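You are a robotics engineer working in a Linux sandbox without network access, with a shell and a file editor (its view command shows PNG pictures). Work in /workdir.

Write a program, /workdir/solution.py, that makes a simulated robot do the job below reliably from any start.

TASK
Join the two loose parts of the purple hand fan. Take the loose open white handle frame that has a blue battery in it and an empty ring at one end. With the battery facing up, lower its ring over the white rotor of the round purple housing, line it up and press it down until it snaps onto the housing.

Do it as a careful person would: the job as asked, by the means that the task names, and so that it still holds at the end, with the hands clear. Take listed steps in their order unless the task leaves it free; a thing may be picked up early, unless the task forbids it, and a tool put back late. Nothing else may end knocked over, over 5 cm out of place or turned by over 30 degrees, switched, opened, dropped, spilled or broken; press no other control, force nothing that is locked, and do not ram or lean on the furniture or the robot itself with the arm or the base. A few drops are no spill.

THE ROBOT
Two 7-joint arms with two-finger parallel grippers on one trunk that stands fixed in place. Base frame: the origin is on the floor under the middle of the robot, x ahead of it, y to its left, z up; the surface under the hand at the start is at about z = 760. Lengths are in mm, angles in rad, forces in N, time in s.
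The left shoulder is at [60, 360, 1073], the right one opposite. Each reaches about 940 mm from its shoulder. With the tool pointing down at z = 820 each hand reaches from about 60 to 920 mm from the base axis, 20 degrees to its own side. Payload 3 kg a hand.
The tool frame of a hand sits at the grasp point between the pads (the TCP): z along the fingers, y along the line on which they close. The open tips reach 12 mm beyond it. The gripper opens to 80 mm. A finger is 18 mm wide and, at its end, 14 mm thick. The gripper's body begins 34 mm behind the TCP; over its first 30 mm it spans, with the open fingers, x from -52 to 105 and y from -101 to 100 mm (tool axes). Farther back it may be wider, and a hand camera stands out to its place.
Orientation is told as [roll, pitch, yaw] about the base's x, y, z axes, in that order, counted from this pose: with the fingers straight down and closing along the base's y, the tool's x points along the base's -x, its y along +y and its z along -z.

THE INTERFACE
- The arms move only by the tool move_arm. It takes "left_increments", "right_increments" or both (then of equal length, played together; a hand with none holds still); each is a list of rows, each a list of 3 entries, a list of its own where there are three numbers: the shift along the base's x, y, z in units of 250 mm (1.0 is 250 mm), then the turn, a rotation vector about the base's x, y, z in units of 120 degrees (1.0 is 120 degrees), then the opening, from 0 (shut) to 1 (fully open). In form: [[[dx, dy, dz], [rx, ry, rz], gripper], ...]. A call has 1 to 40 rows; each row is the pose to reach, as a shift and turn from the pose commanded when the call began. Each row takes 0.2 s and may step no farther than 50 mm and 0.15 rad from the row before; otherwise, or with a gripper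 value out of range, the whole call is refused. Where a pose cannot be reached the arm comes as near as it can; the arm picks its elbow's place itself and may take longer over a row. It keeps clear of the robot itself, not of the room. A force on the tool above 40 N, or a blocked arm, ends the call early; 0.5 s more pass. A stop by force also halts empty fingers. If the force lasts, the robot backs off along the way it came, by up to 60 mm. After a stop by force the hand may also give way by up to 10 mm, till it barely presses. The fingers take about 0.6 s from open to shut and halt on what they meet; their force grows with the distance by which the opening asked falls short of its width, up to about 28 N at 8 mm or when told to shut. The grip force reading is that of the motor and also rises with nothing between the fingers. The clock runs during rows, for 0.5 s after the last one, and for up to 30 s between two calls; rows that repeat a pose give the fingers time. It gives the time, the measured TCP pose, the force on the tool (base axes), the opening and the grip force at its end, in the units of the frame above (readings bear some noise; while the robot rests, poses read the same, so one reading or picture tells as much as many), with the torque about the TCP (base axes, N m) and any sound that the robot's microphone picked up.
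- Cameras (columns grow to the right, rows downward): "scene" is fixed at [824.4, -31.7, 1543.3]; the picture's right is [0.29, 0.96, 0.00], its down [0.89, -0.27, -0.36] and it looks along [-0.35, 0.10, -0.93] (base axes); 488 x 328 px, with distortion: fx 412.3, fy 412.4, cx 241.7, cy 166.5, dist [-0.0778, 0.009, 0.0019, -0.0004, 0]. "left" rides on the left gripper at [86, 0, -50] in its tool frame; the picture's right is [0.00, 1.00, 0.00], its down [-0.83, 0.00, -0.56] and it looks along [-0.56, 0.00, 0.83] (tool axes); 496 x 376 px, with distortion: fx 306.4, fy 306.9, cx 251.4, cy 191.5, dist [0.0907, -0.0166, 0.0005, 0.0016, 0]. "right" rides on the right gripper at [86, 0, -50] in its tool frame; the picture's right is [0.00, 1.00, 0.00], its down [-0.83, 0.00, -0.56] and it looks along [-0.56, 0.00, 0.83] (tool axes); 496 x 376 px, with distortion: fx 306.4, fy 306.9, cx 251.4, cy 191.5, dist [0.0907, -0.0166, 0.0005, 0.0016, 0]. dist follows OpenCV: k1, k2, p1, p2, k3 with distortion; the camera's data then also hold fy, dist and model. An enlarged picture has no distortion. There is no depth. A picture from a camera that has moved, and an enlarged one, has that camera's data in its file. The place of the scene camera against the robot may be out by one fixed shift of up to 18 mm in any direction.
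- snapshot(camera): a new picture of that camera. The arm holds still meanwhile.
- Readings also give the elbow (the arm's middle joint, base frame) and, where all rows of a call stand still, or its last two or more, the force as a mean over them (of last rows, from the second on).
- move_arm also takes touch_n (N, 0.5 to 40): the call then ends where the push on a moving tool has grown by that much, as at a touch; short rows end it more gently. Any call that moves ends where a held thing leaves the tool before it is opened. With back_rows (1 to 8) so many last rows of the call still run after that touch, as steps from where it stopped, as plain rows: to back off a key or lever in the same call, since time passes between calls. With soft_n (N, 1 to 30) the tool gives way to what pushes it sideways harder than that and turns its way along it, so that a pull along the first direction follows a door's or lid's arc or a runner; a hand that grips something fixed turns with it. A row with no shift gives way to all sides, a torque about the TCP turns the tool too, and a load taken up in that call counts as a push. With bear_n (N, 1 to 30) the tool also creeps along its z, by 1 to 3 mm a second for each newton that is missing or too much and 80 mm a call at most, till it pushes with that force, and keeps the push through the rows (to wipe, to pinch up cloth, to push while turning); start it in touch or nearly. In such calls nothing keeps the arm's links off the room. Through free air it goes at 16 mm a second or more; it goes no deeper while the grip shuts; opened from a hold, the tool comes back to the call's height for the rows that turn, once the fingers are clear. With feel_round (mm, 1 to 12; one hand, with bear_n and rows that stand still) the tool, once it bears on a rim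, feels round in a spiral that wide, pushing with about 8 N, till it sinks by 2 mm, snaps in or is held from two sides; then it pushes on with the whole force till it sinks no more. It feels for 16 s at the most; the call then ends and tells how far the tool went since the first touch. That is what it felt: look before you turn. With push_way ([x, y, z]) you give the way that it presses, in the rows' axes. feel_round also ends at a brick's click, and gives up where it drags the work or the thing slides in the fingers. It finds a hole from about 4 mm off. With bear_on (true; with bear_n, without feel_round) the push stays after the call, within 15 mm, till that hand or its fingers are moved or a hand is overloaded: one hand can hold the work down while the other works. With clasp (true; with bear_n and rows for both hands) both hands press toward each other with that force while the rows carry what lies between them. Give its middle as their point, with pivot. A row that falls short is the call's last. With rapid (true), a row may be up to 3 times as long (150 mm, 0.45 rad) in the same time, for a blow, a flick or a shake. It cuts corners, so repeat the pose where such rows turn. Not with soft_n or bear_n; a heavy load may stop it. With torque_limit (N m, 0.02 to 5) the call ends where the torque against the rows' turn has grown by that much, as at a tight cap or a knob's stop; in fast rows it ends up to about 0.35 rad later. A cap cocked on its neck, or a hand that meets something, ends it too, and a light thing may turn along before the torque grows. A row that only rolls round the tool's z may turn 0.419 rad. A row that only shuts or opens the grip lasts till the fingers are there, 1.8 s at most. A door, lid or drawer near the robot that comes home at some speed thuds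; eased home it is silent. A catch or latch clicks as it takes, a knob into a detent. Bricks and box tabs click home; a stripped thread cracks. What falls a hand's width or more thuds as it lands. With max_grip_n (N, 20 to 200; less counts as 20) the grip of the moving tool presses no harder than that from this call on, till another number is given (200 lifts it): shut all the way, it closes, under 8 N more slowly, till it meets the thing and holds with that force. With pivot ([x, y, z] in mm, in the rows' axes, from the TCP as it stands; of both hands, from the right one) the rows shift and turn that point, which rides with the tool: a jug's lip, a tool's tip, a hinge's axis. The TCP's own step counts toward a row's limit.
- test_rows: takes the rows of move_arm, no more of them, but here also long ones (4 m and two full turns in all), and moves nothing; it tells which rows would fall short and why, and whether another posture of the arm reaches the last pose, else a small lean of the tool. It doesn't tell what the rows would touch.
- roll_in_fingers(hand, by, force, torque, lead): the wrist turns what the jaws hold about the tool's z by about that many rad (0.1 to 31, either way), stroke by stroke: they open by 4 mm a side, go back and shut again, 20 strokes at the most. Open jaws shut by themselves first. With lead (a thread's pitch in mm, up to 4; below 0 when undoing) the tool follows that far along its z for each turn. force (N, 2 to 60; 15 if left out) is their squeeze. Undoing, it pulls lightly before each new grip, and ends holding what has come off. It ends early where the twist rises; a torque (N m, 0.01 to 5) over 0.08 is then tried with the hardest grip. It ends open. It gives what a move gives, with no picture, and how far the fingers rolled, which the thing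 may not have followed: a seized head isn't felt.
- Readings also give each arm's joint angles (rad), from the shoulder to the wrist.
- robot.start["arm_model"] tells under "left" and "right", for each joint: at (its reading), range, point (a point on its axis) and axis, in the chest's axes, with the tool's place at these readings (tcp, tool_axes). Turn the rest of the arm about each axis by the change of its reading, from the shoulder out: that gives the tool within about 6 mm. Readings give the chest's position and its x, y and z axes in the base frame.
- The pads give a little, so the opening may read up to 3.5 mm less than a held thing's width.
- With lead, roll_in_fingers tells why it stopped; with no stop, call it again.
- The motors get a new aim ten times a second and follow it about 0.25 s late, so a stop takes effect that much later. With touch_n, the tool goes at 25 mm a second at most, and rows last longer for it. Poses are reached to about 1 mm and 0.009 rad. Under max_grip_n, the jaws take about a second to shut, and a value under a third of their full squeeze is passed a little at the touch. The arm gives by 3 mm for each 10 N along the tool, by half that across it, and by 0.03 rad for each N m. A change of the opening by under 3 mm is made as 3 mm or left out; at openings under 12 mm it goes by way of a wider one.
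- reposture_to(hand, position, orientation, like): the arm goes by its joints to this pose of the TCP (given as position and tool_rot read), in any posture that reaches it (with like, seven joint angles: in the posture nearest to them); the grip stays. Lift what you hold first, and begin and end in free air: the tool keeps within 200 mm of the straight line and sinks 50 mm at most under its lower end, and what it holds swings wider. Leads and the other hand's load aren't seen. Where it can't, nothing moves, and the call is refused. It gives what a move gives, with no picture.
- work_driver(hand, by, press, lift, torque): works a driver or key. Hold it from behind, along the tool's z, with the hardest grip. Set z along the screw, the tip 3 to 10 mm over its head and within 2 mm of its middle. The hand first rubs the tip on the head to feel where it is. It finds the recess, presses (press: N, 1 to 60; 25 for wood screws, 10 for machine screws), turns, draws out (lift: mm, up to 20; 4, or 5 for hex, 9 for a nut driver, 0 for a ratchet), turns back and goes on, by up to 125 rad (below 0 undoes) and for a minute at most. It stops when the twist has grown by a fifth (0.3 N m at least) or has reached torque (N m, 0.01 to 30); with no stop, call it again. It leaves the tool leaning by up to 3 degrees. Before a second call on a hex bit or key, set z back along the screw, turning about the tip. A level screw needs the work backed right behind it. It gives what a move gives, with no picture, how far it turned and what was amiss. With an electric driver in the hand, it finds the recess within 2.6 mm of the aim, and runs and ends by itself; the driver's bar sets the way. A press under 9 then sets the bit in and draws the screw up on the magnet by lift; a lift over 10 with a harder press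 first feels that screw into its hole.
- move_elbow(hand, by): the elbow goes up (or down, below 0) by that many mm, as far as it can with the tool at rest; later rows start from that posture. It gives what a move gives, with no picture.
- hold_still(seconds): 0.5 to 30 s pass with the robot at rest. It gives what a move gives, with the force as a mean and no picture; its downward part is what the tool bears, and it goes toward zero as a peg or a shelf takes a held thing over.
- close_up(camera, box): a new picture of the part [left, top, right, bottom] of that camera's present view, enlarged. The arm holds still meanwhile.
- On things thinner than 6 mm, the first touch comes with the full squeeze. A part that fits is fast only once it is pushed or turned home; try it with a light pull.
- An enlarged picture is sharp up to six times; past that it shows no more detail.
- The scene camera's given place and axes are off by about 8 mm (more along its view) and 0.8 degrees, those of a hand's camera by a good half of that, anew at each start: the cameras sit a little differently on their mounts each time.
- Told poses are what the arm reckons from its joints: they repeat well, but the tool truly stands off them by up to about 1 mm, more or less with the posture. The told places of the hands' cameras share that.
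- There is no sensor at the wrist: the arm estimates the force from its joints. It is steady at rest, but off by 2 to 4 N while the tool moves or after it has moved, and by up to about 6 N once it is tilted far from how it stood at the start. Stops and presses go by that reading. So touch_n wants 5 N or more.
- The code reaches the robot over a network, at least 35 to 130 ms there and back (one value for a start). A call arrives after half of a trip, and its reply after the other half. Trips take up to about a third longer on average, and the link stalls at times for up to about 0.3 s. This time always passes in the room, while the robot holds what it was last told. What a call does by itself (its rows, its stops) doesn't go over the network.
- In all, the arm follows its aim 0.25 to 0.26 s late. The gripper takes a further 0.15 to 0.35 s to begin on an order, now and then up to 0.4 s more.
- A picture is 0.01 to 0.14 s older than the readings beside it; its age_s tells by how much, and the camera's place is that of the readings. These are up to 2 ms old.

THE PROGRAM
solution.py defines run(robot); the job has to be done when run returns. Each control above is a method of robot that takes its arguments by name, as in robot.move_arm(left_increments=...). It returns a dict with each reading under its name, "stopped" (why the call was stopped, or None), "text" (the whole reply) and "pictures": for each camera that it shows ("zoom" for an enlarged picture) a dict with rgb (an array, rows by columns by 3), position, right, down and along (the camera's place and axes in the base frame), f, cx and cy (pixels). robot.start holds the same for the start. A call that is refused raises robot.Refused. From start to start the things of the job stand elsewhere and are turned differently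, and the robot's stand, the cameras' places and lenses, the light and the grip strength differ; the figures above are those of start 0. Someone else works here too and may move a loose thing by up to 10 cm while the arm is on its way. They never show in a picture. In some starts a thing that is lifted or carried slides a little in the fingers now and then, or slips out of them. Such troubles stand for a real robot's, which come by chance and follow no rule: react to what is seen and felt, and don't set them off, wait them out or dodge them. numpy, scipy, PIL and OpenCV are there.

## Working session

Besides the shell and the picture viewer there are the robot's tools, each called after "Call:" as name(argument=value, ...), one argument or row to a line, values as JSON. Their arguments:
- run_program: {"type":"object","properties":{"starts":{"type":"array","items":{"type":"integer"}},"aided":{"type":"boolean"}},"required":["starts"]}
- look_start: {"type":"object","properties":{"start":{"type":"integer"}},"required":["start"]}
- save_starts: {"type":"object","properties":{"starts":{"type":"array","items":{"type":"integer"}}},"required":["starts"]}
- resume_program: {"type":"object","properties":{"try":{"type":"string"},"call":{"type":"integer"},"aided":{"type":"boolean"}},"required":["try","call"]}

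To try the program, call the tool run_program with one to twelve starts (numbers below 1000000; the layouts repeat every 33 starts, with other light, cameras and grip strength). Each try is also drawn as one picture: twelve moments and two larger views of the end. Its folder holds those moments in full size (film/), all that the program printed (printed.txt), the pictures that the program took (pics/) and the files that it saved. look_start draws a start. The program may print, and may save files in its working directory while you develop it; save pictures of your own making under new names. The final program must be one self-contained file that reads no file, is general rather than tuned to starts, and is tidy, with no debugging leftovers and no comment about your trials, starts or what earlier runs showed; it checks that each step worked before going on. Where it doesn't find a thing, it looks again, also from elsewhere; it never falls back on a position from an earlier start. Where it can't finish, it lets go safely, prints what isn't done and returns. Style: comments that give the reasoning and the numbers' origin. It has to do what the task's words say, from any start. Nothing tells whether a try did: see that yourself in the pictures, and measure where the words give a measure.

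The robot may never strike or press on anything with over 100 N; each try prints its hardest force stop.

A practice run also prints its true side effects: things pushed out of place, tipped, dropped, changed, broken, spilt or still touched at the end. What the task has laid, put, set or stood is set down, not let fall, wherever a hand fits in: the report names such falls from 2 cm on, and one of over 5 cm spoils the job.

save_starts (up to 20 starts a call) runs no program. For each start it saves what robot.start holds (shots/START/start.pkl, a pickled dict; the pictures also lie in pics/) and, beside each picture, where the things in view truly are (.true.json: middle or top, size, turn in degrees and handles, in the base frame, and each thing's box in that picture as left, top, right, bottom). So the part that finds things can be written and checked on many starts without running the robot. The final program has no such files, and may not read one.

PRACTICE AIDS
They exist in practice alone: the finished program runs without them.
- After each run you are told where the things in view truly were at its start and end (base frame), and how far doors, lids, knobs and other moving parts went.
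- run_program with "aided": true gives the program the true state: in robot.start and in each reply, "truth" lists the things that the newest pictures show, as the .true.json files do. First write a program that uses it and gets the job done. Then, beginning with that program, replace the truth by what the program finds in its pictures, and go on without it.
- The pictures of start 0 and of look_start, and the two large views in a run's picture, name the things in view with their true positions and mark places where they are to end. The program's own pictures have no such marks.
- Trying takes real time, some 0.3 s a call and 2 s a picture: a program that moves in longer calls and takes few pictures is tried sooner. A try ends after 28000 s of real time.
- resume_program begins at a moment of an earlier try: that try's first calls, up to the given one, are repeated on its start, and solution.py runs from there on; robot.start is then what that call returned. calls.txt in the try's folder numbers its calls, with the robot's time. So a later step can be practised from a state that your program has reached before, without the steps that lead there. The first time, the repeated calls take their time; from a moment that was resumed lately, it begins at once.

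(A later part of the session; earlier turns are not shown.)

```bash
            warp = np.array([[near / far, 0, offset[0]], [0, near / far, offset[1]]])
            image, ok = (cv2.warpAffine(a, warp, size, flags=cv2.INTER_LINEAR | cv2.WARP_INVERSE_MAP)
                         for a in (image, ok))
            total = total + ok * cv2.transform(cv2.absdiff(image, detail[0]), np.ones((1, 3)))
            count = count + ok
        costs.append(np.where(count > 1.9, cv2.GaussianBlur(total, (0, 0), 1.7), np.inf))
    costs = np.array(costs)
    best = np.clip(costs.argmin(0), 1, len(shifts) - 2)
    before, least, after = (np.minimum(np.take_along_axis(costs, best[None] + k, 0)[0], 1e6) for k in (-1, 0, 1))
    costs[np.abs(np.arange(len(shifts))[:, None, None] - best) <= 4] = np.inf
    rival = costs.min(0)
    sure = (usable[0] > 0) & (np.maximum(before, after) < 1e6) & np.isfinite(rival) & (rival > 1.35 * least + 2)
    fine = np.clip((before - after) / (2 * (before - 2 * least + after) + 1e-6), -0.5, 0.5)
    shift = shifts[best] + 0.0125 * fine
    # A true surface has neighbours at its height; a chance match has not.
    agree = sum(np.roll(sure, d, (0, 1)) & (np.abs(np.roll(shift, d, (0, 1)) - shift) < 0.02)
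                for d in np.ndindex(5, 5) for d in [(d[0] - 2, d[1] - 2)])
    # The motor's red lead is limp and belongs to the housing.
    red, blue = tints(flats[0][0])
    lead = ndimage.binary_dilation((red > 0.1) & (red > blue + 0.2), iterations=4)
    keep = sure & (agree >= 12) & ~lead
    return eye + (grid[keep] - eye) / (1 + shift[keep, None])


def is_mat(rgb, known):
    """The green of the table's mat; a sheen pales it but keeps its hue."""
    hue, saturation, _ = cv2.split(cv2.cvtColor(cv2.GaussianBlur(rgb, (0, 0), 0.6) / 255, cv2.COLOR_RGB2HSV))
    greenish = known & (np.abs(hue - 150) < 32) & (saturation > 0.12)
    return greenish & (np.abs(hue - np.median(hue[greenish])) < 22) if greenish.any() else greenish


class TableMap:
    """Heights over the table, where its mat is bare, and how far it reaches; without the parts."""
    CELL = 2.0

    def __init__(self, surveys, table):
        self.table = table
        self.grid = level_grid((650, 0), (550, 900), self.CELL, table)
        self.heights = np.zeros(self.grid.shape[:2], np.float32)
        self.bare = np.zeros(self.grid.shape[:2], bool)
        for survey in surveys:
            points = stereo_points(survey.views, table)
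            heights = np.zeros_like(self.heights)
            np.maximum.at(heights, self.cells(points), points[:, 2] - table)
            own = ndimage.distance_transform_edt(self.parts(*survey.parts) == 0) * self.CELL < 8
            self.heights = np.maximum(self.heights, heights * ~own)
            for view in survey.views:
                self.bare |= is_mat(*view.lay_flat(self.grid))
            self.bare |= own & self.mat_outline()
        self.inside = ndimage.distance_transform_edt(self.mat_outline()) * self.CELL
        # Thin things that stick out of a tall one, like a fan's wire loop, count as part of it.
        near_tall = ndimage.distance_transform_edt(self.heights < 16) * self.CELL < 30
        self.heights = np.maximum(self.heights, 12 * (near_tall & ~self.bare & (self.heights > 3)))

    def mat_outline(self):
        labels, _ = ndimage.label(ndimage.binary_opening(self.bare, iterations=4))
        large = (np.bincount(labels.ravel()) > 1500)[labels] & (labels > 0)
        mask = np.zeros(self.bare.shape, np.uint8)
        if large.any():
            cv2.fillConvexPoly(mask, cv2.convexHull(cv2.findNonZero(large.astype(np.uint8))), 1)
        return mask > 0

    def cells(self, points):
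        index = np.round((points - self.grid[0, 0]) / self.CELL).astype(int)
        return tuple(np.clip(index[..., k], 0, n - 1) for k, n in zip((1, 0), self.heights.shape))

    def parts(self, housing=None, frame=None):
        """Heights of the two parts alone."""
        heights = np.zeros_like(self.heights)
        shapes = [(frame, circle(RING_OUT, 0), RING_Z),
                  (frame, block([0, TAIL], [-WALL_OUT, WALL_OUT], [0]), BATTERY_Z),
                  (housing, circle(RIM_OUT, 0), RIM_Z), (housing, circle(ROTOR_R, 0), ROTOR_Z)]
        for pose, corners, top in shapes:
            if pose is not None:
                rows, columns = self.cells(place(pose, corners))
                cv2.fillConvexPoly(heights, cv2.convexHull(np.stack([columns, rows], 1).astype(np.int32)), top)
        return heights

    def obstacles(self, margin, housing=None, frame=None):
        """A function that tells how deep the worst of some points lies in something."""
        reach = 2 * int(margin / self.CELL) + 1
        heights = cv2.dilate(np.maximum(self.heights, self.parts(housing, frame)),
                             cv2.getStructuringElement(cv2.MORPH_ELLIPSE, (reach, reach)))
        heights[heights < 7] = -np.inf            # lower than the map's noise can tell from flat
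        return lambda points: np.max(heights[self.cells(points)] + self.table - points[..., 2], -1)
E
cat > dev/src/p6_plan.py <<'E'
# ---------------------------------------------------------------------------------- planning

NARROW, WIDE = 46.0, 74.0         # openings: round the handle or the rotor; round the housing
GRIP_AT = 56.0                    # behind the frame's button, and the whole ring stays in view
SEAT_Z = 14.0                     # height of the frame's floor with its ring in the housing
HOVER_Z = ROTOR_Z + 10
LEANS = RAD([0, 7, 14, 20, -7, -13])    # any more and the hand's body meets the battery or rotor

Hold = namedtuple("Hold", "arm lean at")                   # how a hand holds the frame
Shift = namedtuple("Shift", "arm grip path")               # the housing's way to a better place
Plan = namedtuple("Plan", "cost shift hold direct")


def hand_points(opening):
    """The undersides of fingers, body and camera, in the tool's axes."""
    def fingers(ys, z):
        ys = opening / 2 + np.array(ys)
        return block([-9, -3, 3, 9], np.r_[ys, -ys], [z])
    return np.concatenate([fingers([2, 8, 14], FINGER_TIP), fingers([20], -10), fingers([28], -25),
                           block(np.linspace(-40, 40, 11), np.linspace(-101, 101, 26), [-34]),
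                           block(np.linspace(72, 105, 5), np.linspace(-22, 22, 6), [-34])])


def holding(frame, hold):
    """The stance that holds the frame's side walls, the fingertips 3 mm over its floor."""
    height = 3 + FINGER_TIP * np.cos(hold.lean) + 9 * abs(np.sin(hold.lean))
    return Stance(place(frame, [hold.at, 0, height]), heading(frame), hold.lean + pitch_of(frame))


def lifted(pose, mm):
    return Pose(pose.p + mm * UP, pose.R)


def shifted(housing, angle, slide):
    """The housing swung round its cooling plate and slid toward it.

    The plate trails on its leads. It hardly turns or moves while the housing swings by up to 50
    degrees about a point 28 mm toward it, and goes up to 38 mm away from it or 20 mm nearer.
    """
    return nudge(housing, np.r_[slide * way(PLATE_WAY), 0, 0, angle], 28 * way(PLATE_WAY))


class Planner:
    # Once let go, the handle slopes from the housing down to the table.
    HANDLE = block(np.linspace(36, TAIL, 20), np.linspace(-WALL_OUT, WALL_OUT, 7), [0])
    HANDLE[:, 2] = SEAT_Z * (TAIL - HANDLE[:, 0]) / (TAIL - RIM_OUT)

    def __init__(self, arms, table_map, housing, frame):
        """frame is None while a hand holds it."""
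        self.arms, self.map, self.housing, self.frame = arms, table_map, housing, frame
        self.in_things = table_map.obstacles(4)
        self.near_things = table_map.obstacles(14)
        self.in_things_or_housing = table_map.obstacles(4, housing=housing)
        self.in_things_or_frame = table_map.obstacles(4, frame=frame)

    def hand_cost(self, arm, stance, opening, depth_in):
        if depth_in(place(stance.pose, hand_points(opening))) > -2:
            return np.inf
        return arm.strain(stance) + abs(stance.pitch) * (6 if stance.pitch > 0 else 20)

    def room_cost(self, housing):
        """How badly the handle would lie on a housing that stands like this."""
        handle = place(housing, self.HANDLE)
        cost = 60 * (self.in_things(handle) > 5) + 12 * (self.near_things(handle) > 5)
        # The tail has to come down on the table, and the housing has to stand on it.
        inside = self.map.inside[self.map.cells(place(housing, [[TAIL - 4, 0, 0], [95, 0, 0], [0, 0, 0]]))]
        return cost + 12 * (inside[0] < 8) + 60 * (inside[1] < 8) + 100 * (inside[2] < 24)

    def pick_cost(self, frame, hold):
        return self.hand_cost(hold.arm, holding(frame, hold), NARROW, self.in_things_or_housing)

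    def press(self, housing):
        """The best (cost, arm, stance) for two fingertips on the ring, left and right of the rotor."""
        options = []
        for arm in self.arms:
            for angle in RAD([0, 25, -25, 180, 155, -155]):
                for pitch in RAD([0, 8, 16]):
                    yaw = heading(housing) + angle
                    # A leaning finger touches with its corner, which belongs over the ring's middle.
                    tip = housing.p + (SEAT_Z + RING_Z) * UP
                    p = tip - Stance(tip, yaw, pitch).pose.R @ [-7 * (pitch > 0), 0, FINGER_TIP]
                    stance = Stance(p, yaw, pitch)
                    cost = self.hand_cost(arm, stance, NARROW, self.in_things) + 0.5 * abs(np.sin(angle))
                    options.append((cost + 0.3 * (np.cos(angle) < 0), arm, stance))
        return min(options, key=lambda option: option[0])

    def shift(self, goal):
        """The best (cost, Shift) that takes the housing by its wall, clear of the notch."""
        change = chain(inverse(self.housing), goal)
        pivot = 28 * way(PLATE_WAY)
        step = np.r_[place(change, pivot) - pivot, 0, 0, heading(change)]
        path = [nudge(self.housing, step * k, pivot) for k in np.linspace(0, 1, 7)]
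        if any(self.in_things_or_frame(place(pose, circle(RIM_OUT, 3))) > 5 for pose in path[1:]):
            return np.inf, None
        options = []
        for arm in self.arms:
            for angle in RAD([0, 25, -25, 180, 155, -155]):
                for pitch in RAD([0, 10, -10]):
                    stances = [Stance(pose.p + RIM_Z * UP, heading(self.housing) + step[5] * k + angle, pitch)
                               for pose, k in zip(path, np.linspace(0, 1, 7))]
                    cost = max(self.hand_cost(arm, s, WIDE, self.in_things_or_frame) for s in stances[::3])
                    options.append((cost, Shift(arm, stances[0], stances)))
        return min(options, key=lambda option: option[0])

    def best_hold(self, housing, held):
        """(cost, Hold, whether the frame can be taken straight there)."""
        options = []
        for hold in [Hold(arm, lean, GRIP_AT) for arm in self.arms for lean in LEANS] + [held] * bool(held):
            seat, hover = (holding(lifted(housing, z), hold) for z in (SEAT_Z, HOVER_Z))
            cost = max(self.hand_cost(hold.arm, seat, NARROW, self.in_things), hold.arm.strain(hover))
            if np.isfinite(cost):
                fetch = (0 if hold is held else np.inf) if held else self.pick_cost(self.frame, hold)
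                options.append((cost + min(fetch, 12), hold, fetch < 12))
        return min(options, key=lambda option: option[0], default=(np.inf, None, False))

    def plan(self, home, held):
        """The cheapest way to join the parts; the housing stays within safe moves from home."""
        places = [(0, None)] + [(6 + 5 * abs(angle) + abs(slide) / 10, shifted(home, angle, slide))
                                for angle in RAD(np.arange(-50, 51, 10)) for slide in (0, -13, -26, -38, 10, 20)]
        places = [(cost + self.room_cost(goal or self.housing), goal) for cost, goal in places]
        best = Plan(58, None, None, False)
        for cost, goal in sorted(places, key=lambda entry: entry[0]):
            if cost >= best.cost:
                break
            hold_cost, hold, direct = self.best_hold(goal or self.housing, held)
            cost, shift = cost + hold_cost, None
            if cost < best.cost:
                cost += self.press(goal or self.housing)[0]
            if cost < best.cost and goal:
                shift_cost, shift = self.shift(goal)
                cost += shift_cost + 12 * bool(held and direct)
            if cost < best.cost:
                best = Plan(cost, shift, hold, direct)
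        return best if best.hold else None

    def any_holds(self):
        """The ways to pick the frame up where it lies, the easiest first."""
        holds = [Hold(arm, lean, at) for arm in self.arms for lean in LEANS[:4] for at in (GRIP_AT, 70, 84)]
        costs = [self.pick_cost(self.frame, hold) + abs(hold.at - GRIP_AT) / 50 for hold in holds]
        return [holds[k] for k in np.argsort(costs) if np.isfinite(costs[k])]

    def resting_place(self, frame, holds, keep_off):
        """A bare spot near the frame where all these holds are easy, clear of the given housings."""
        footprint = np.concatenate([block(np.linspace(-34, TAIL + 6, 24), np.linspace(-32, 32, 9), [0]),
                                    block([GRIP_AT - 12, GRIP_AT + 12], [-44, 44], [0])])
        middles = level_grid(place(frame, [65, 0, 0]), 400, 20, self.map.table).reshape(-1, 3)
        for housing in keep_off:
            middles = middles[np.linalg.norm(middles - housing.p, axis=1) > 60]
        options = []
        for angle in RAD(np.arange(-165, 181, 15)):
            R = turn("z", heading(frame) + angle)
            origins = middles - R @ [65, 0, 0]
            points = origins[:, None] + footprint @ R.T
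            cells = self.map.cells(points)
            free = (self.map.bare[cells].mean(1) > 0.99) & (self.map.inside[cells].min(1) > 0)
            free &= self.near_things(points) < 0
            for housing in keep_off:
                free &= np.linalg.norm(points - housing.p, axis=2).min(1) > RIM_OUT + 15
            options += [(np.linalg.norm(middle[:2] - place(frame, [65, 0, 0])[:2]) / 60 + abs(angle), Pose(origin, R))
                        for middle, origin in zip(middles[free], origins[free])]
        best = (np.inf, None)
        for cost, pose in sorted(options, key=lambda option: option[0]):
            if cost >= best[0]:
                break
            for hold in holds:
                cost += self.pick_cost(pose, hold) - abs(hold.lean) * 6 if cost < best[0] else 0
            if cost < best[0]:
                best = (cost, pose)
        return best[1]
E
cat > dev/src/p7_job.py <<'E'
# ----------------------------------------------------------------------------------- the job

Survey = namedtuple("Survey", "middle views parts")    # parts: [housing, frame] as they lay then
RING_MIDDLE = np.array([0, 0, RING_FOOT])


class Job:
    def __init__(self, robot):
        self.robot = robot
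        self.arms = [Arm(robot, "left"), Arm(robot, "right")]
        self.mounts = Mounts()
        self.surveys = []
        self.housing = self.frame = None      # where they were last seen
        self.home = None                      # the housing before this program moved it
        self.held = self.in_hand = None       # the Hold, and the frame's pose in that tool's axes
        self.parked = set()

    @property
    def table(self):
        return self.mounts.table

    def carried(self):
        return chain(self.held.arm.tool, self.in_hand)

    # ---- moving

    def park(self, arm):
        if arm not in self.parked:
            angle = RAD(20) * np.sign(arm.shoulder[1])
            arm.travel(Stance(arm.shoulder * [1, 1, 0] + 550 * way(angle) + (self.table + 270) * UP, angle, 0.),
                       self.table + 200, opening=80.)
            self.parked.add(arm)

    def go(self, arm, stance, **options):
        """Travel over everything on the table (the tallest is under 70 mm) to the stance."""
        self.park(self.arms[arm is self.arms[0]])
        self.parked.discard(arm)
        arm.travel(stance, self.table + 115, **options)

    def step(self, arm, *stances, **options):
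        stop = arm.move(*stances, **options)
        if stop:
            raise Trouble(f"the {arm.side} arm was stopped: {stop}")

    def set_fingers(self, arm, opening):
        arm.play([arm.aim] * 5, opening)

    # ---- looking

    def picture(self, arm, point=None, size=None):
        """The hand camera's view with the hand's own things masked; enlarged round a point."""
        if point is None:
            view = View(self.robot.snapshot(camera=arm.side)["pictures"][arm.side], arm.side)
        else:
            whole = View(self.robot.start["pictures"][arm.side], arm.side)
            whole.told = chain(arm.tool, Pose(CAMERA_AT, CAMERA_AXES))
            limits = np.array(whole.clear.shape[::-1])
            half = np.minimum(size * pixels_per_mm(self.mounts.correct(whole), point) / limits[1], 0.5) * limits
            middle = np.clip(whole.project(point), half, limits - half)
            box = [int(v) for v in np.r_[middle - half, middle + half]]
            view = View(self.robot.close_up(camera=arm.side, box=box)["pictures"]["zoom"], arm.side)
        self.mounts.correct(view).hide_fingers(arm.tool, arm.read("finger_gap"))
        if self.held and point is not None:
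            view.hide_frame(self.carried())
        elif self.held:
            fit = fit_held_frame(view, self.carried())
            if fit is None:
                raise Trouble("the ring is not where the hand should hold it")
            self.in_hand = chain(inverse(arm.tool), fit.pose)
            view.hide_frame(fit.pose)
        return view

    def viewpoint(self, arms, point, distance, pitches, yaw=None, apart=0.):
        """The easiest (arm, stance) that looks at the point, its yaw some way apart from yaw."""
        options = []
        for arm in arms:
            for angle in RAD(np.arange(0, 360, 15)):
                for k, pitch in enumerate(pitches):
                    stance = arm.unwound(looking_at(point, distance, angle, pitch))
                    cost = 3 * k + 0.3 * abs(stance.yaw - arm.aim.yaw) + np.linalg.norm(point - arm.shoulder) / 100
                    if yaw is None or abs(wrap(angle - yaw)) >= apart:
                        # The margin of 40 mm leaves room to step aside for further pictures.
                        cost += arm.strain(stance._replace(p=stance.p + 40 * way(arm.azimuth(stance.p))))
                        options.append((cost + arm.strain(stance), arm, stance))
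        cost, arm, stance = min(options, key=lambda option: option[0])
        if not np.isfinite(cost):
            raise Trouble("no hand can look there")
        return arm, stance

    def lookers(self):
        return [self.held.arm] if self.held else self.arms

    def survey(self, spot):
        """Three pictures from 400 mm above the spot, 60 mm apart, unless some are at hand."""
        spot = np.r_[spot[:2], self.table]
        for survey in self.surveys:
            if np.linalg.norm(survey.middle - spot) < 90:
                return survey
        arm, stance = self.viewpoint(self.lookers(), spot, 400, [CAMERA_SLANT, RAD(20)])
        self.go(arm, stance, opening=None if self.held else 80.)
        views = [self.picture(arm)]
        for side in (1, -1):
            self.step(arm, stance._replace(p=stance.p - 60 * way(arm.azimuth(stance.p) + side * np.pi / 4)))
            views.append(self.picture(arm))
        self.surveys.append(Survey(spot, views, [None, None]))
        return self.surveys[-1]

    def spots(self, last, guesser):
        """Where to look for a part: where it was, where the scene camera has it, then all over."""
        if last is not None:
            yield last
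        for fresh in (False, True):
            if fresh and not self.held:
                for arm in self.arms:
                    self.park(arm)
            scene = (self.robot.snapshot(camera="scene") if fresh else self.robot.start)["pictures"]["scene"]
            for _, guess in guesser(View(scene), (650, 0), (400, 800), self.table)[:2]:
                yield place(guess, [50 * (guesser is frame_guesses), 0, 0])
        for y in (-150, 150, -450, 450):
            for x in (780, 550):
                yield np.array([x, y, self.table])

    def inspect_housing(self, guess, arms):
        """From straight above, where the notch shows, and then from another side."""
        point = guess.p + RIM_Z * UP
        distance = 215 if self.held else 165
        arm, stance = self.viewpoint(arms, point, distance, [CAMERA_SLANT, RAD(24)])
        self.go(arm, stance)
        first = self.picture(arm, point, 50)
        fit = fit_housing(first, guess, 8, False)
        if fit is None:
            return None
        self.go(*self.viewpoint([arm], point, distance, [RAD(10), RAD(22), CAMERA_SLANT], stance.yaw, RAD(75)))
        second = self.picture(arm, point, 50)
        again = fit_housing(second, fit.pose, 7, True)
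        return again and self.mounts.learn([first, second], [fit.pose, again.pose], RIM_Z)

    def find_housing(self):
        last = self.housing
        for spot in self.spots(last and last.p, housing_guesses):
            try:
                survey = self.survey(spot)
                guesses = [guess for view in survey.views[:3 if self.held else 1]
                           for guess in housing_guesses(self.mounts.correct(view), spot, 220, self.table)]
                for score, guess in sorted(guesses, key=lambda entry: -entry[0])[:2]:
                    found = score > 0.1 and self.inspect_housing(guess, self.lookers())
                    if found:
                        moved = last is None or np.linalg.norm(found.p - last.p) > 12
                        if moved or abs(wrap(heading(found) - heading(last))) > RAD(12):
                            self.home = found
                        return found
            except OutOfSight:
                continue
        raise GiveUp("the purple housing was not found")

    def find_frame(self):
        for spot in self.spots(self.frame and place(self.frame, [50, 0, 0]), frame_guesses):
            try:
                view = self.mounts.correct(self.survey(spot).views[0])
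            except OutOfSight:
                continue
            for score, guess in frame_guesses(view, spot, 220, self.table)[:1]:
                if score > 0.15:
                    return guess
        raise GiveUp("the frame was not found lying with its battery up")

    def look_round(self):
        self.surveys = []
        self.housing = self.find_housing()
        if not self.held:
            self.frame = self.find_frame()
        # Each part wants 140 mm of map round it.
        for point in [self.housing.p] + ([] if self.held else [place(self.frame, [50, 0, 0])]):
            self.survey(point)
        for survey in self.surveys:
            survey.parts[:] = self.housing, None if self.held else self.frame
            for view in survey.views:
                self.mounts.correct(view)
        self.map = TableMap(self.surveys, self.table)

    def planner(self):
        return Planner(self.arms, self.map, self.housing, None if self.held else self.frame)

    # ---- acting

    def shift_housing(self, shift):
        """Make room for the handle, hardly lifting, so that the cooling plate stays flat."""
        arm = shift.arm
        if not self.mounts.knows(arm.side):
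            self.inspect_housing(self.housing, [arm])
        self.go(arm, shift.grip._replace(p=shift.grip.p + 75 * UP + 20 * way(shift.grip.yaw)), opening=WIDE)
        fit = fit_housing(self.picture(arm), self.housing, 3, True)
        if fit is None:
            raise Trouble("the housing has been moved")
        slip = (fit.pose.p - self.housing.p) * [1, 1, 0]
        turns = arm.aim.yaw - shift.grip.yaw
        path = [Stance(s.p + slip, s.yaw + turns, s.pitch) for s in shift.path]
        self.step(arm, path[0].raised(36))
        self.step(arm, path[0], stride=6, touch_n=10)
        self.set_fingers(arm, 0.)
        try:
            if abs(arm.read("finger_gap") - 2 * RIM_OUT) > 4:
                raise Trouble("the fingers did not close on the housing")
            self.step(arm, *[s.raised(3) for s in path], path[-1], stride=4, touch_n=15)
        finally:
            self.set_fingers(arm, WIDE)
            self.housing = Pose(np.r_[arm.tool.p[:2], self.table], turn("z", arm.aim.yaw - path[0].yaw) @ self.housing.R)
        self.step(arm, arm.aim.raised(40), stride=10)
        found = self.inspect_housing(self.housing, [arm])
        if found is None:
            raise Trouble("the housing is not where it was put")
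        self.housing = found

    def pick_frame(self, hold):
        arm = hold.arm
        views, poses = [], []
        grip = holding(self.frame, hold)
        if not self.mounts.knows(arm.side):
            self.go(*self.viewpoint([arm], place(self.frame, [40, 0, RING_Z]), 200,
                                    [CAMERA_SLANT, RAD(20)], grip.yaw, RAD(60)), opening=80.)
            views.append(self.picture(arm))
        self.go(arm, arm.within_reach(grip.raised(75)._replace(pitch=grip.pitch + RAD(12))), opening=80.)
        views.append(self.picture(arm))
        for view in views:
            fit = fit_frame(view, self.frame, 7, 0)
            if fit is None:
                raise Trouble("the frame has been moved")
            poses.append(fit.pose)
        self.frame = self.mounts.learn(views, poses, RING_Z)
        grip = arm.facing(holding(self.frame, hold))
        self.step(arm, grip.raised(30), opening=NARROW)
        arm.move(grip, stride=6, touch_n=8)
        if arm.tool.p[2] > grip.p[2] + 4:
            raise Trouble("a finger came down on something")
        self.set_fingers(arm, 0.)
        if abs(arm.read("finger_gap") - 2 * WALL_OUT) > 2.5:
            self.set_fingers(arm, NARROW)
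            raise Trouble("the fingers did not close on the frame")
        self.held, self.in_hand = hold, chain(inverse(arm.tool), self.frame)
        self.step(arm, arm.aim.raised(25), stride=8)
        self.picture(arm)

    def aim_for(self, goal):
        """The stance that brings the held frame to the goal, making up for the arm's present lag."""
        arm, now = self.held.arm, self.carried()
        aim = Stance(arm.aim.p, arm.aim.yaw + wrap(heading(goal) - heading(now)),
                     arm.aim.pitch + pitch_of(goal) - pitch_of(now))
        ring = place(self.in_hand, RING_MIDDLE)
        wanted = place(arm.aim.pose, ring) + place(goal, RING_MIDDLE) - place(now, RING_MIDDLE)
        return aim._replace(p=wanted - aim.pose.R @ ring)

    def let_go(self):
        arm = self.held.arm
        self.frame = self.carried()
        self.set_fingers(arm, NARROW)
        self.held = None
        self.step(arm, arm.aim.raised(35), stride=8)

    def put_frame_down(self, spot):
        arm = self.held.arm
        self.go(arm, self.aim_for(lifted(spot, 30)))
        self.picture(arm)
        self.step(arm, self.aim_for(lifted(spot, 8)), stride=10)
        arm.move(self.aim_for(lifted(spot, -0.5)), stride=3, touch_n=6)
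        self.let_go()
        self.frame = Pose(np.r_[self.frame.p[:2], self.table], turn("z", heading(self.frame)))

    def line_up(self):
        """Ring and housing are measured in one picture, so the camera's own errors cancel."""
        arm = self.held.arm
        for _ in range(4):
            fit = fit_housing(self.picture(arm), self.housing, 2, True)
            if fit is None:
                raise Trouble("the housing has been moved")
            self.housing = Pose(np.r_[fit.pose.p[:2], self.table], turn("z", heading(fit.pose)))
            off = chain(inverse(self.housing), self.carried())
            if np.hypot(*off.p[:2]) < 1.5 and abs(heading(off)) < RAD(1.5) and abs(pitch_of(off)) < RAD(2):
                return
            self.step(arm, self.aim_for(lifted(self.housing, HOVER_Z)))
        raise Trouble("the ring does not stay over the housing")

    def seat_ring(self):
        """Lower the ring over the rotor into the housing. Pushing harder here would only tip it."""
        arm = self.held.arm
        self.go(arm, self.aim_for(lifted(self.housing, HOVER_Z)))
        for _ in range(3):
            self.line_up()
            for height in (HOVER_Z - 6, SEAT_Z + 14, SEAT_Z + 9, SEAT_Z + 6):
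                self.step(arm, self.aim_for(lifted(self.housing, height)), stride=5, touch_n=8)
            arm.move(self.aim_for(lifted(self.housing, SEAT_Z - 1.5)), stride=1.5, touch_n=8)
            self.picture(arm)
            if self.carried().p[2] < self.table + SEAT_Z + 2:
                return
            self.step(arm, arm.aim.raised(HOVER_Z - SEAT_Z), stride=6)
        raise Trouble("the ring does not go into the housing")

    def see_frame_on_housing(self, arm):
        guess = nudge(lifted(self.housing, SEAT_Z), np.array([0, 0, 0, 0, RAD(7), 0]), np.array([RIM_OUT, 0, 0]))
        stance = looking_at(place(guess, [20, 0, RING_Z]), 170, heading(guess), RAD(20))
        if np.isfinite(arm.strain(stance)):
            self.go(arm, stance, opening=80.)
        else:
            self.go(*self.viewpoint([arm], place(guess, [20, 0, RING_Z]), 170, [CAMERA_SLANT, RAD(20)]), opening=80.)
        view = self.picture(arm)
        fit = fit_frame(view, guess, 3, RAD(6), past_rotor(view, lifted(self.housing, 0), FRAME_EDGES + [[0, 0, SEAT_Z], [0, 0, 0]]) - [[0, 0, SEAT_Z], [0, 0, 0]])
        if fit is None:
            raise Trouble("the frame does not lie on the housing")
        self.frame = fit.pose

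    def press_ring(self):
        """Press on the ring itself with both fingertips till it snaps."""
        _, arm, stance = self.planner().press(self.housing)
        for force in (24, 32):
            self.see_frame_on_housing(arm)
            self.go(arm, stance.raised(25), opening=NARROW)
            stance = arm.facing(stance)
            self.step(arm, stance.raised(9), stride=8, touch_n=10)
            arm.move(stance.raised(-25), stride=1.5, touch_n=force)
            snapped = "snap" in str(arm.reading.get("heard"))
            self.step(arm, stance.raised(30), stride=8)
            if snapped:
                self.see_frame_on_housing(arm)
                return
        raise Trouble("the ring did not snap in")

    def attempt(self):
        self.look_round()
        for _ in range(6):
            planner = self.planner()
            plan = planner.plan(self.home, self.held)
            if plan is None:
                raise GiveUp("there is no room or reach to set the frame on the housing")
            if self.held and (plan.shift or not plan.direct):
                self.put_frame_down(self.resting_place(planner, self.carried(), self.held, plan))
            elif plan.shift:
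                self.shift_housing(plan.shift)
            elif not plan.direct:
                for hold in planner.any_holds()[:1]:
                    spot = self.resting_place(planner, self.frame, hold, plan)
                    self.pick_frame(hold)
                    self.put_frame_down(spot)
                    break
                else:
                    raise GiveUp("no hand can take the frame where it lies")
            else:
                if not self.held:
                    self.pick_frame(plan.hold)
                self.seat_ring()
                self.let_go()
                self.press_ring()
                return
        raise Trouble("the parts do not come to lie as planned")

    def resting_place(self, planner, frame, hold, plan):
        keep_off = [self.housing] + ([Pose(plan.shift.path[-1].p - RIM_Z * UP, np.eye(3))] if plan.shift else [])
        spot = planner.resting_place(frame, [hold, plan.hold], keep_off)
        if spot is None:
            raise GiveUp("there is no free place to put the frame down")
        return spot

    def recover(self):
        """Get both hands off the table's things, and notice a frame that has slipped out."""
        if self.held and abs(self.held.arm.read("finger_gap") - 2 * WALL_OUT) > 4:
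            self.frame, self.held = self.carried(), None
        for arm in self.arms:
            arm.move(arm.aim.raised(max(self.table + 115 - arm.aim.p[2], 0)), stride=15)


def run(robot):
    job = Job(robot)
    for _ in range(7):
        try:
            job.attempt()
            job.recover()
            print("The frame is snapped onto the housing.")
            return
        except GiveUp as reason:
            print(f"Not done: {reason}.")
            break
        except Trouble as reason:
            print(f"Looking again: {reason}.")
            job.recover()
E
python - <<'E'
s=open('/workdir/dev/src/p1_view.py').read()
s=s.replace('''def turn(axis''','''class OutOfSight(Trouble):
    """No hand can bring its camera over a place."""


class GiveUp(Exception):
    """The job cannot be finished."""


def turn(axis''',1)
open('/workdir/dev/src/p1_view.py','w').write(s)
s=open('/workdir/dev/src/p7_job.py').read()
s=s.replace('raise Trouble("no hand can look there")','raise OutOfSight("no hand can look there")')
open('/workdir/dev/src/p7_job.py','w').write(s)
s=open('/workdir/dev/src/p4_arm.py').read()
s=s.replace('''FINGER_TIP =''','''CAMERA_AXES = np.array([[0, 1, 0], [-0.8277, 0, -0.5613], [-0.5613, 0, 0.8277]]).T
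FINGER_TIP =''')
s=s.replace('''    along = R @ [-np.sin(CAMERA_SLANT), 0, np.cos(CAMERA_SLANT)]
    return Stance(point - distance * along - R @ CAMERA_AT, yaw, pitch)''','''    return Stance(point - R @ (CAMERA_AT + distance * CAMERA_AXES[:, 2]), yaw, pitch)''')
s=s.replace('''    def within_reach(''','''    def facing(self, stance):
        """The same stance, its yaw counted so that the hand turns to it the short way."""
        return stance._replace(yaw=self.aim.yaw + wrap(stance.yaw - self.aim.yaw))

    def within_reach(''')
open('/workdir/dev/src/p4_arm.py','w').write(s)
E
cat > dev/x_debug.py <<'E'
# ---- DEBUG wrappers (dev only)
import pickle as _pk, time as _time
np.set_printoptions(precision=2,suppress=True,linewidth=200)
_LOG=[]; _T0=_time.process_time()
def _show(P): return np.r_[P.p,np.degrees(Rotation.from_matrix(P.R).as_euler('xyz'))]
_f=open('log.txt','w')
def _log(*a):
    print(*a,file=_f); _f.flush()
def _pv(v):
    d=dict(v.__dict__); d['rgb']=d['rgb'].astype('u1'); d['clear']=d['clear']>0; d['told']=tuple(d['told']); d['camera']=tuple(d['camera']); return d
def _wrapfit(name):
    g=globals()[name]
    def w(view,guess,*a,**k):
        r=g(view,guess,*a,**k)
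        _log('  ',name,'guess',_show(guess),'->',r and (_show(r.pose),round(float(r.share),2),r.count))
        _LOG.append((name,_pv(view),tuple(guess),a,r and (tuple(r.pose),r.share,r.count)))
        return r
    globals()[name]=w
for _n in ('fit_housing','fit_frame','fit_held_frame'): _wrapfit(_n)
_LAST={}
def _wrapm(cls,name,post=None):
    g=getattr(cls,name)
    def w(self,*a,**k):
        if not post: _log(name,'t',_LAST.get('t'),'cpu',round(_time.process_time()-_T0))
        r=g(self,*a,**k)
        if post: post(self,r,*a,**k)
        return r
    setattr(cls,name,w)
for _n in ('look_round','survey','inspect_housing','shift_housing','pick_frame','put_frame_down','seat_ring','line_up','let_go','press_ring','recover'): _wrapm(Job,_n)
def _truth(rep):
    return ' '.join(f"{t['name'][:5]}{t['centre']}/{t['yaw']}/{t['tilt']}" for t in rep.get('truth') or [] if t['name'] in ('motor housing',) or (t['name']=='handle frame' and t['centre'][0]<870 and abs(t['centre'][0]-879)>2))
def _pplay(self,r,stances,opening,**k):
    _LAST['t']=self.reading['time']; j=_LAST.get('job')
    _log('     move',self.side[0],len(stances),stances[-1].p,np.degrees(stances[-1][1:]),'err',self.tool.p-stances[-1].p,'F',self.read('ft_force'),'gap',self.read('finger_gap'),'q3',self.read('joint angles')[2],'q7',self.read('joint angles')[6],r or '',self.reading.get('heard') or '',
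         ('ring-h',_show(chain(inverse(j.housing),j.carried()))) if j and j.held and np.linalg.norm((j.carried().p-j.housing.p)[:2])<10 else '',_truth(self.reading))
    if r=='out of reach': _log([l for l in self.reading['text'].split('\n') if 'out of reach' in l])
_wrapm(Arm,'play',_pplay)
_wrapm(Mounts,'learn',lambda s,r,*a:_log('   learn',_show(r),'L',s.offsets['left']*[1,1,1,57,57,57],'R',s.offsets['right']*[1,1,1,57,57,57],'table',round(s.table,2)))
def _pplan(s,r,home,held):
    _log('  PLAN',r and (round(float(r.cost),1),r.hold.arm.side,round(np.degrees(r.hold.lean)),r.direct,r.shift and (r.shift.arm.side,r.shift.path[-1].p-r.shift.path[0].p,round(np.degrees(r.shift.path[-1].yaw-r.shift.path[0].yaw)),round(np.degrees(r.shift.grip.pitch)))),'room',s.room_cost(s.housing))
    j=_LAST['job']; _LOG.append(('plan',[(v.middle,[_pv(x) for x in v.views],[p and tuple(p) for p in v.parts]) for v in j.surveys],j.table,tuple(s.housing),s.frame and tuple(s.frame),tuple(home)))
_wrapm(Planner,'plan',_pplan)
_wrapm(Planner,'resting_place',lambda s,r,*a:_log('  REST',r and _show(r)))
_wrapm(Job,'__init__',lambda s,r,*a:_LAST.update(job=s))
_run=run
def run(robot):
    try: _run(robot)
    finally:
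        _log('end t',_LAST.get('t'),'cpu',round(_time.process_time()-_T0)); _pk.dump(_LOG,open('log.pkl','wb'))
E
dev/build.sh dev/x_debug.py
```

```text
1359 solution.py
```

Call:
run_program(
  starts=[9],
  aided=true,
)

```text
start 9: the program ran to its end; ended at 98 s after 77 calls; force stops 0; side effects: none; picture: runs/017_start9/film.png
truly, at the start (base frame, mm): motor housing middle [752.0, -226.0, 773.0], turned -175.0 degrees; small screw middle [479.0, -450.0, 761.0], turned 16.0 degrees; screw tray middle [634.0, -443.0, 773.0], turned -129.0 degrees; battery cell middle [733.0, 3.0, 772.0], turned -135.0 degrees; small screw middle [486.0, -473.0, 761.0], turned 36.0 degrees; small screw middle [494.0, -477.0, 761.0], turned -109.0 degrees; small screw middle [490.0, -479.0, 761.0], turned -123.0 degrees; small screw middle [495.0, -487.0, 761.0], turned 71.0 degrees; small screw middle [517.0, -492.0, 761.0], turned -94.0 degrees; small screw middle [509.0, -493.0, 761.0], turned -67.0 degrees; small screw middle [488.0, -488.0, 761.0], turned 50.0 degrees; small screw middle [502.0, -494.0, 761.0], turned 142.0 degrees; small screw middle [482.0, -486.0, 761.0], turned -118.0 degrees; small screw middle [470.0, -480.0, 761.0], turned -159.0 degrees; small screw middle [491.0, -494.0, 761.0], turned -23.0 degrees; small screw middle [503.0, -499.0, 761.0], turned -6.0 degrees
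truly, at the end (base frame, mm): motor housing middle [752.0, -226.0, 773.0], turned -175.0 degrees; driver bit middle [504.0, -595.0, 778.0], turned to 0.0 degrees (shut 0.0, open 360.0); small screw middle [521.0, -524.0, 761.0], turned -149.0 degrees; small screw middle [521.0, -517.0, 761.0], turned 141.0 degrees; small screw middle [526.0, -507.0, 761.0], turned -124.0 degrees; small screw middle [519.0, -503.0, 761.0], turned 91.0 degrees; screw tray middle [634.0, -443.0, 773.0], turned -129.0 degrees; electric screwdriver middle [405.0, -546.0, 778.0], turned -116.0 degrees; screw tray middle [709.0, -396.0, 773.0], turned -131.0 degrees; air speed tester middle [457.0, -821.0, 778.0], turned -135.0 degrees; square hanging loop middle [593.0, -262.0, 761.0], turned 159.0 degrees; rear shell middle [698.0, 587.0, 663.0], turned 135.0 degrees; fan rotor middle [752.0, -226.0, 793.0], turned to 0.0 degrees (shut 0.0, open 360.0)
truly, parts that move: fan rotor turns from 0 (shut) to 360 (open) degrees: 0 at the start, 0 to 0 on the way, 0 at the end; fan rotor turns from 0 (shut) to 360 (open) degrees: -0 at the start, -0 to -0 on the way, -0 at the end; fan button slides from 0 (shut) to 1 (open) mm: -0 at the start, -0 to -0 on the way, -0 at the end; fan rotor turns from 0 (shut) to 360 (open) degrees: 0 at the start, 0 to 0 on the way, 0 at the end; long carton flap turns from 0 (shut) to 180 (open) degrees: 215.6 at the start, 215.6 to 215.6 on the way, 215.6 at the end; driver bit turns from 0 (shut) to 360 (open) degrees: 0 at the start, 0 to 0 on the way, 0 at the end; driver lever turns from 0 (shut) to 7 (open) degrees: -0 at the start, -0 to -0 on the way, -0 at the end; direction slide slides from 0 (shut) to 6 (open) mm: 0 at the start, 0 to 0 on the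 way, 0 at the end
Not done: the purple housing was not found.
```

```bash
cd /workdir; ls runs/017_start9 runs/017_start9/pics | head -30; head -30 runs/017_start9/log.txt | cut -c1-220
```

```text
runs/017_start9:
calls.txt
film
film.png
log.pkl
log.txt
pics
printed.txt
solution.py

runs/017_start9/pics:
000_left.json
000_left.png
000_right.json
000_right.png
000_scene.json
000_scene.png
004_right.json
004_right.png
006_right.json
006_right.png
008_right.json
008_right.png
011_zoom.json
011_zoom.png
013_right.json
013_right.png
015_right.json
015_right.png
018_right.json
look_round t None cpu 0
survey t None cpu 1
     move l 10 [ 576.76  548.02 1030.  ] [20.  0.] err [-0.16  0.88 -0.3 ] F [0.3, -0.5, 0.3] gap 80.0 q3 -0.216 q7 -0.019    motor[752.0, -226.0, 773.0]/-175.0/0
     move r 18 [ 778.   -257.11 1070.38] [-90.    34.14] err [ 0.2  -0.69  0.72] F [-0.1, 1.2, -1.3] gap 80.0 q3 0.14 q7 1.421    motor[752.0, -226.0, 773.0]/-175.0/0
     move r 3 [ 742.03 -305.13 1070.38] [-90.    34.14] err [-0.13 -0.57 -0.18] F [0.9, 0.9, 0.8] gap 80.0 q3 0.122 q7 1.318    motor[752.0, -226.0, 773.0]/-175.0/0
     move r 3 [ 729.98 -221.14 1070.38] [-90.    34.14] err [-0.38 -0.16 -0.18] F [0.0, 0.3, 0.8] gap 80.0 q3 0.162 q7 1.407    motor[752.0, -226.0, 773.0]/-175.0/0 handl[757.0, -22.0, 771.0]/-135.0/0
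inspect_housing t 10.2 cpu 1
     move r 8 [ 748.   -273.11  861.36] [-90.    34.14] err [ 0.   -0.29  0.34] F [1.1, 1.2, 0.5] gap 80.0 q3 0.148 q7 1.147    motor[752.0, -226.0, 773.0]/-175.0/0 handl[757.0, -22.0, 771.0]/-135.0/0
   fit_housing guess [ 748. -230.  760.    0.    0.    0.] -> None
survey t 12.8 cpu 1
     move r 10 [ 768.84  -71.64 1070.38] [-105.     34.14] err [-0.44 -0.36  0.22] F [-0.4, 2.4, 0.6] gap 80.0 q3 0.133 q7 1.843    motor[752.0, -226.0, 773.0]/-175.0/0 handl[757.0, -22.0, 771.0]/-135.0/0
     move r 3 [ 745.54 -126.93 1070.38] [-105.     34.14] err [-0.04 -0.37  0.32] F [-0.4, 3.2, 1.2] gap 80.0 q3 0.127 q7 1.733    motor[752.0, -226.0, 773.0]/-175.0/0 handl[757.0, -22.0, 771.0]/-135.0/0
     move r 3 [ 713.55  -48.34 1070.38] [-105.     34.14] err [-0.75 -0.16  0.22] F [-0.4, 0.0, 0.9] gap 80.0 q3 0.159 q7 1.841    motor[752.0, -226.0, 773.0]/-175.0/0 handl[757.0, -22.0, 771.0]/-135.0/0
inspect_housing t 18.7 cpu 2
     move r 10 [ 734.84 -273.64  861.36] [-105.     34.14] err [ 0.26 -0.36 -0.26] F [2.0, 1.6, 0.3] gap 80.0 q3 0.159 q7 1.251    motor[752.0, -226.0, 773.0]/-175.0/0 handl[757.0, -22.0, 771.0]/-135.0/0
   fit_housing guess [ 746. -232.  760.    0.    0.    0.] -> None
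     move r 19 [ 576.9 -548.2 1030. ] [-20.   0.] err [-0.4  0.2  0.6] F [-0.1, -0.1, -1.5] gap 80.0 q3 -0.138 q7 -0.009    motor[752.0, -226.0, 773.0]/-175.0/0
survey t 26.4 cpu 3
inspect_housing t 26.4 cpu 3
     move r 12 [ 759.16 -271.64  861.36] [-75.    34.14] err [-0.46 -0.06  0.34] F [0.0, 0.2, -0.3] gap 80.0 q3 0.061 q7 1.007    motor[752.0, -226.0, 773.0]/-175.0/0 handl[757.0, -22.0, 771.0]/-135.0/0
   fit_housing guess [ 748. -230.  760.    0.    0.    0.] -> None
survey t 30.2 cpu 3
inspect_housing t 30.2 cpu 3
     move r 4 [ 757.16 -273.64  861.36] [-75.    34.14] err [ 0.14 -0.36  0.44] F [1.5, 0.7, 1.0] gap 80.0 q3 0.061 q7 1.002    motor[752.0, -226.0, 773.0]/-175.0/0 handl[757.0, -22.0, 771.0]/-135.0/0
   fit_housing guess [ 746. -232.  760.    0.    0.    0.] -> None
survey t 32.0 cpu 4
inspect_housing t 32.0 cpu 4
     move r 4 [ 759.16 -271.64  861.36] [-75.    34.14] err [-0.06 -0.26 -0.06] F [-1.8, 1.9, 0.4] gap 80.0 q3 0.063 q7 1.007    motor[752.0, -226.0, 773.0]/-175.0/0 handl[757.0, -22.0, 771.0]/-135.0/0
   fit_housing guess [ 748. -230.  760.    0.    0.    0.] -> None
survey t 33.9 cpu 4
```

```bash
cd /workdir; ls; ls dev dev/src runs; wc -l dev/src/*
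```

```text
__pycache__
dev
pics
runs
shots
solution.py
start0
dev:
base.py
build.sh
crops.py
lib.py
m.png
m2.png
maps.py
maps_p.py
mont.py
off005.npy
ov.py
scene0.png
scene1.png
scene2.png
scene3.png
src
summ.py
t_coarse.py
t_feat.py
t_ring.py
tri.py
x_debug.py
x_kin.py

dev/src:
p1_view.py
p2_coarse.py
p3_fit.py
p4_arm.py
p5_map.py
p6_plan.py
p7_job.py

runs:
002_start1
004_start0
005_start0
006_start0
007_start9
008_start9
009_start9
010_start9
011_start9
012_start9
013_start9
016_start9
017_start9
  159 dev/src/p1_view.py
   76 dev/src/p2_coarse.py
  230 dev/src/p3_fit.py
  167 dev/src/p4_arm.py
  113 dev/src/p5_map.py
  169 dev/src/p6_plan.py
  382 dev/src/p7_job.py
 1296 total
```

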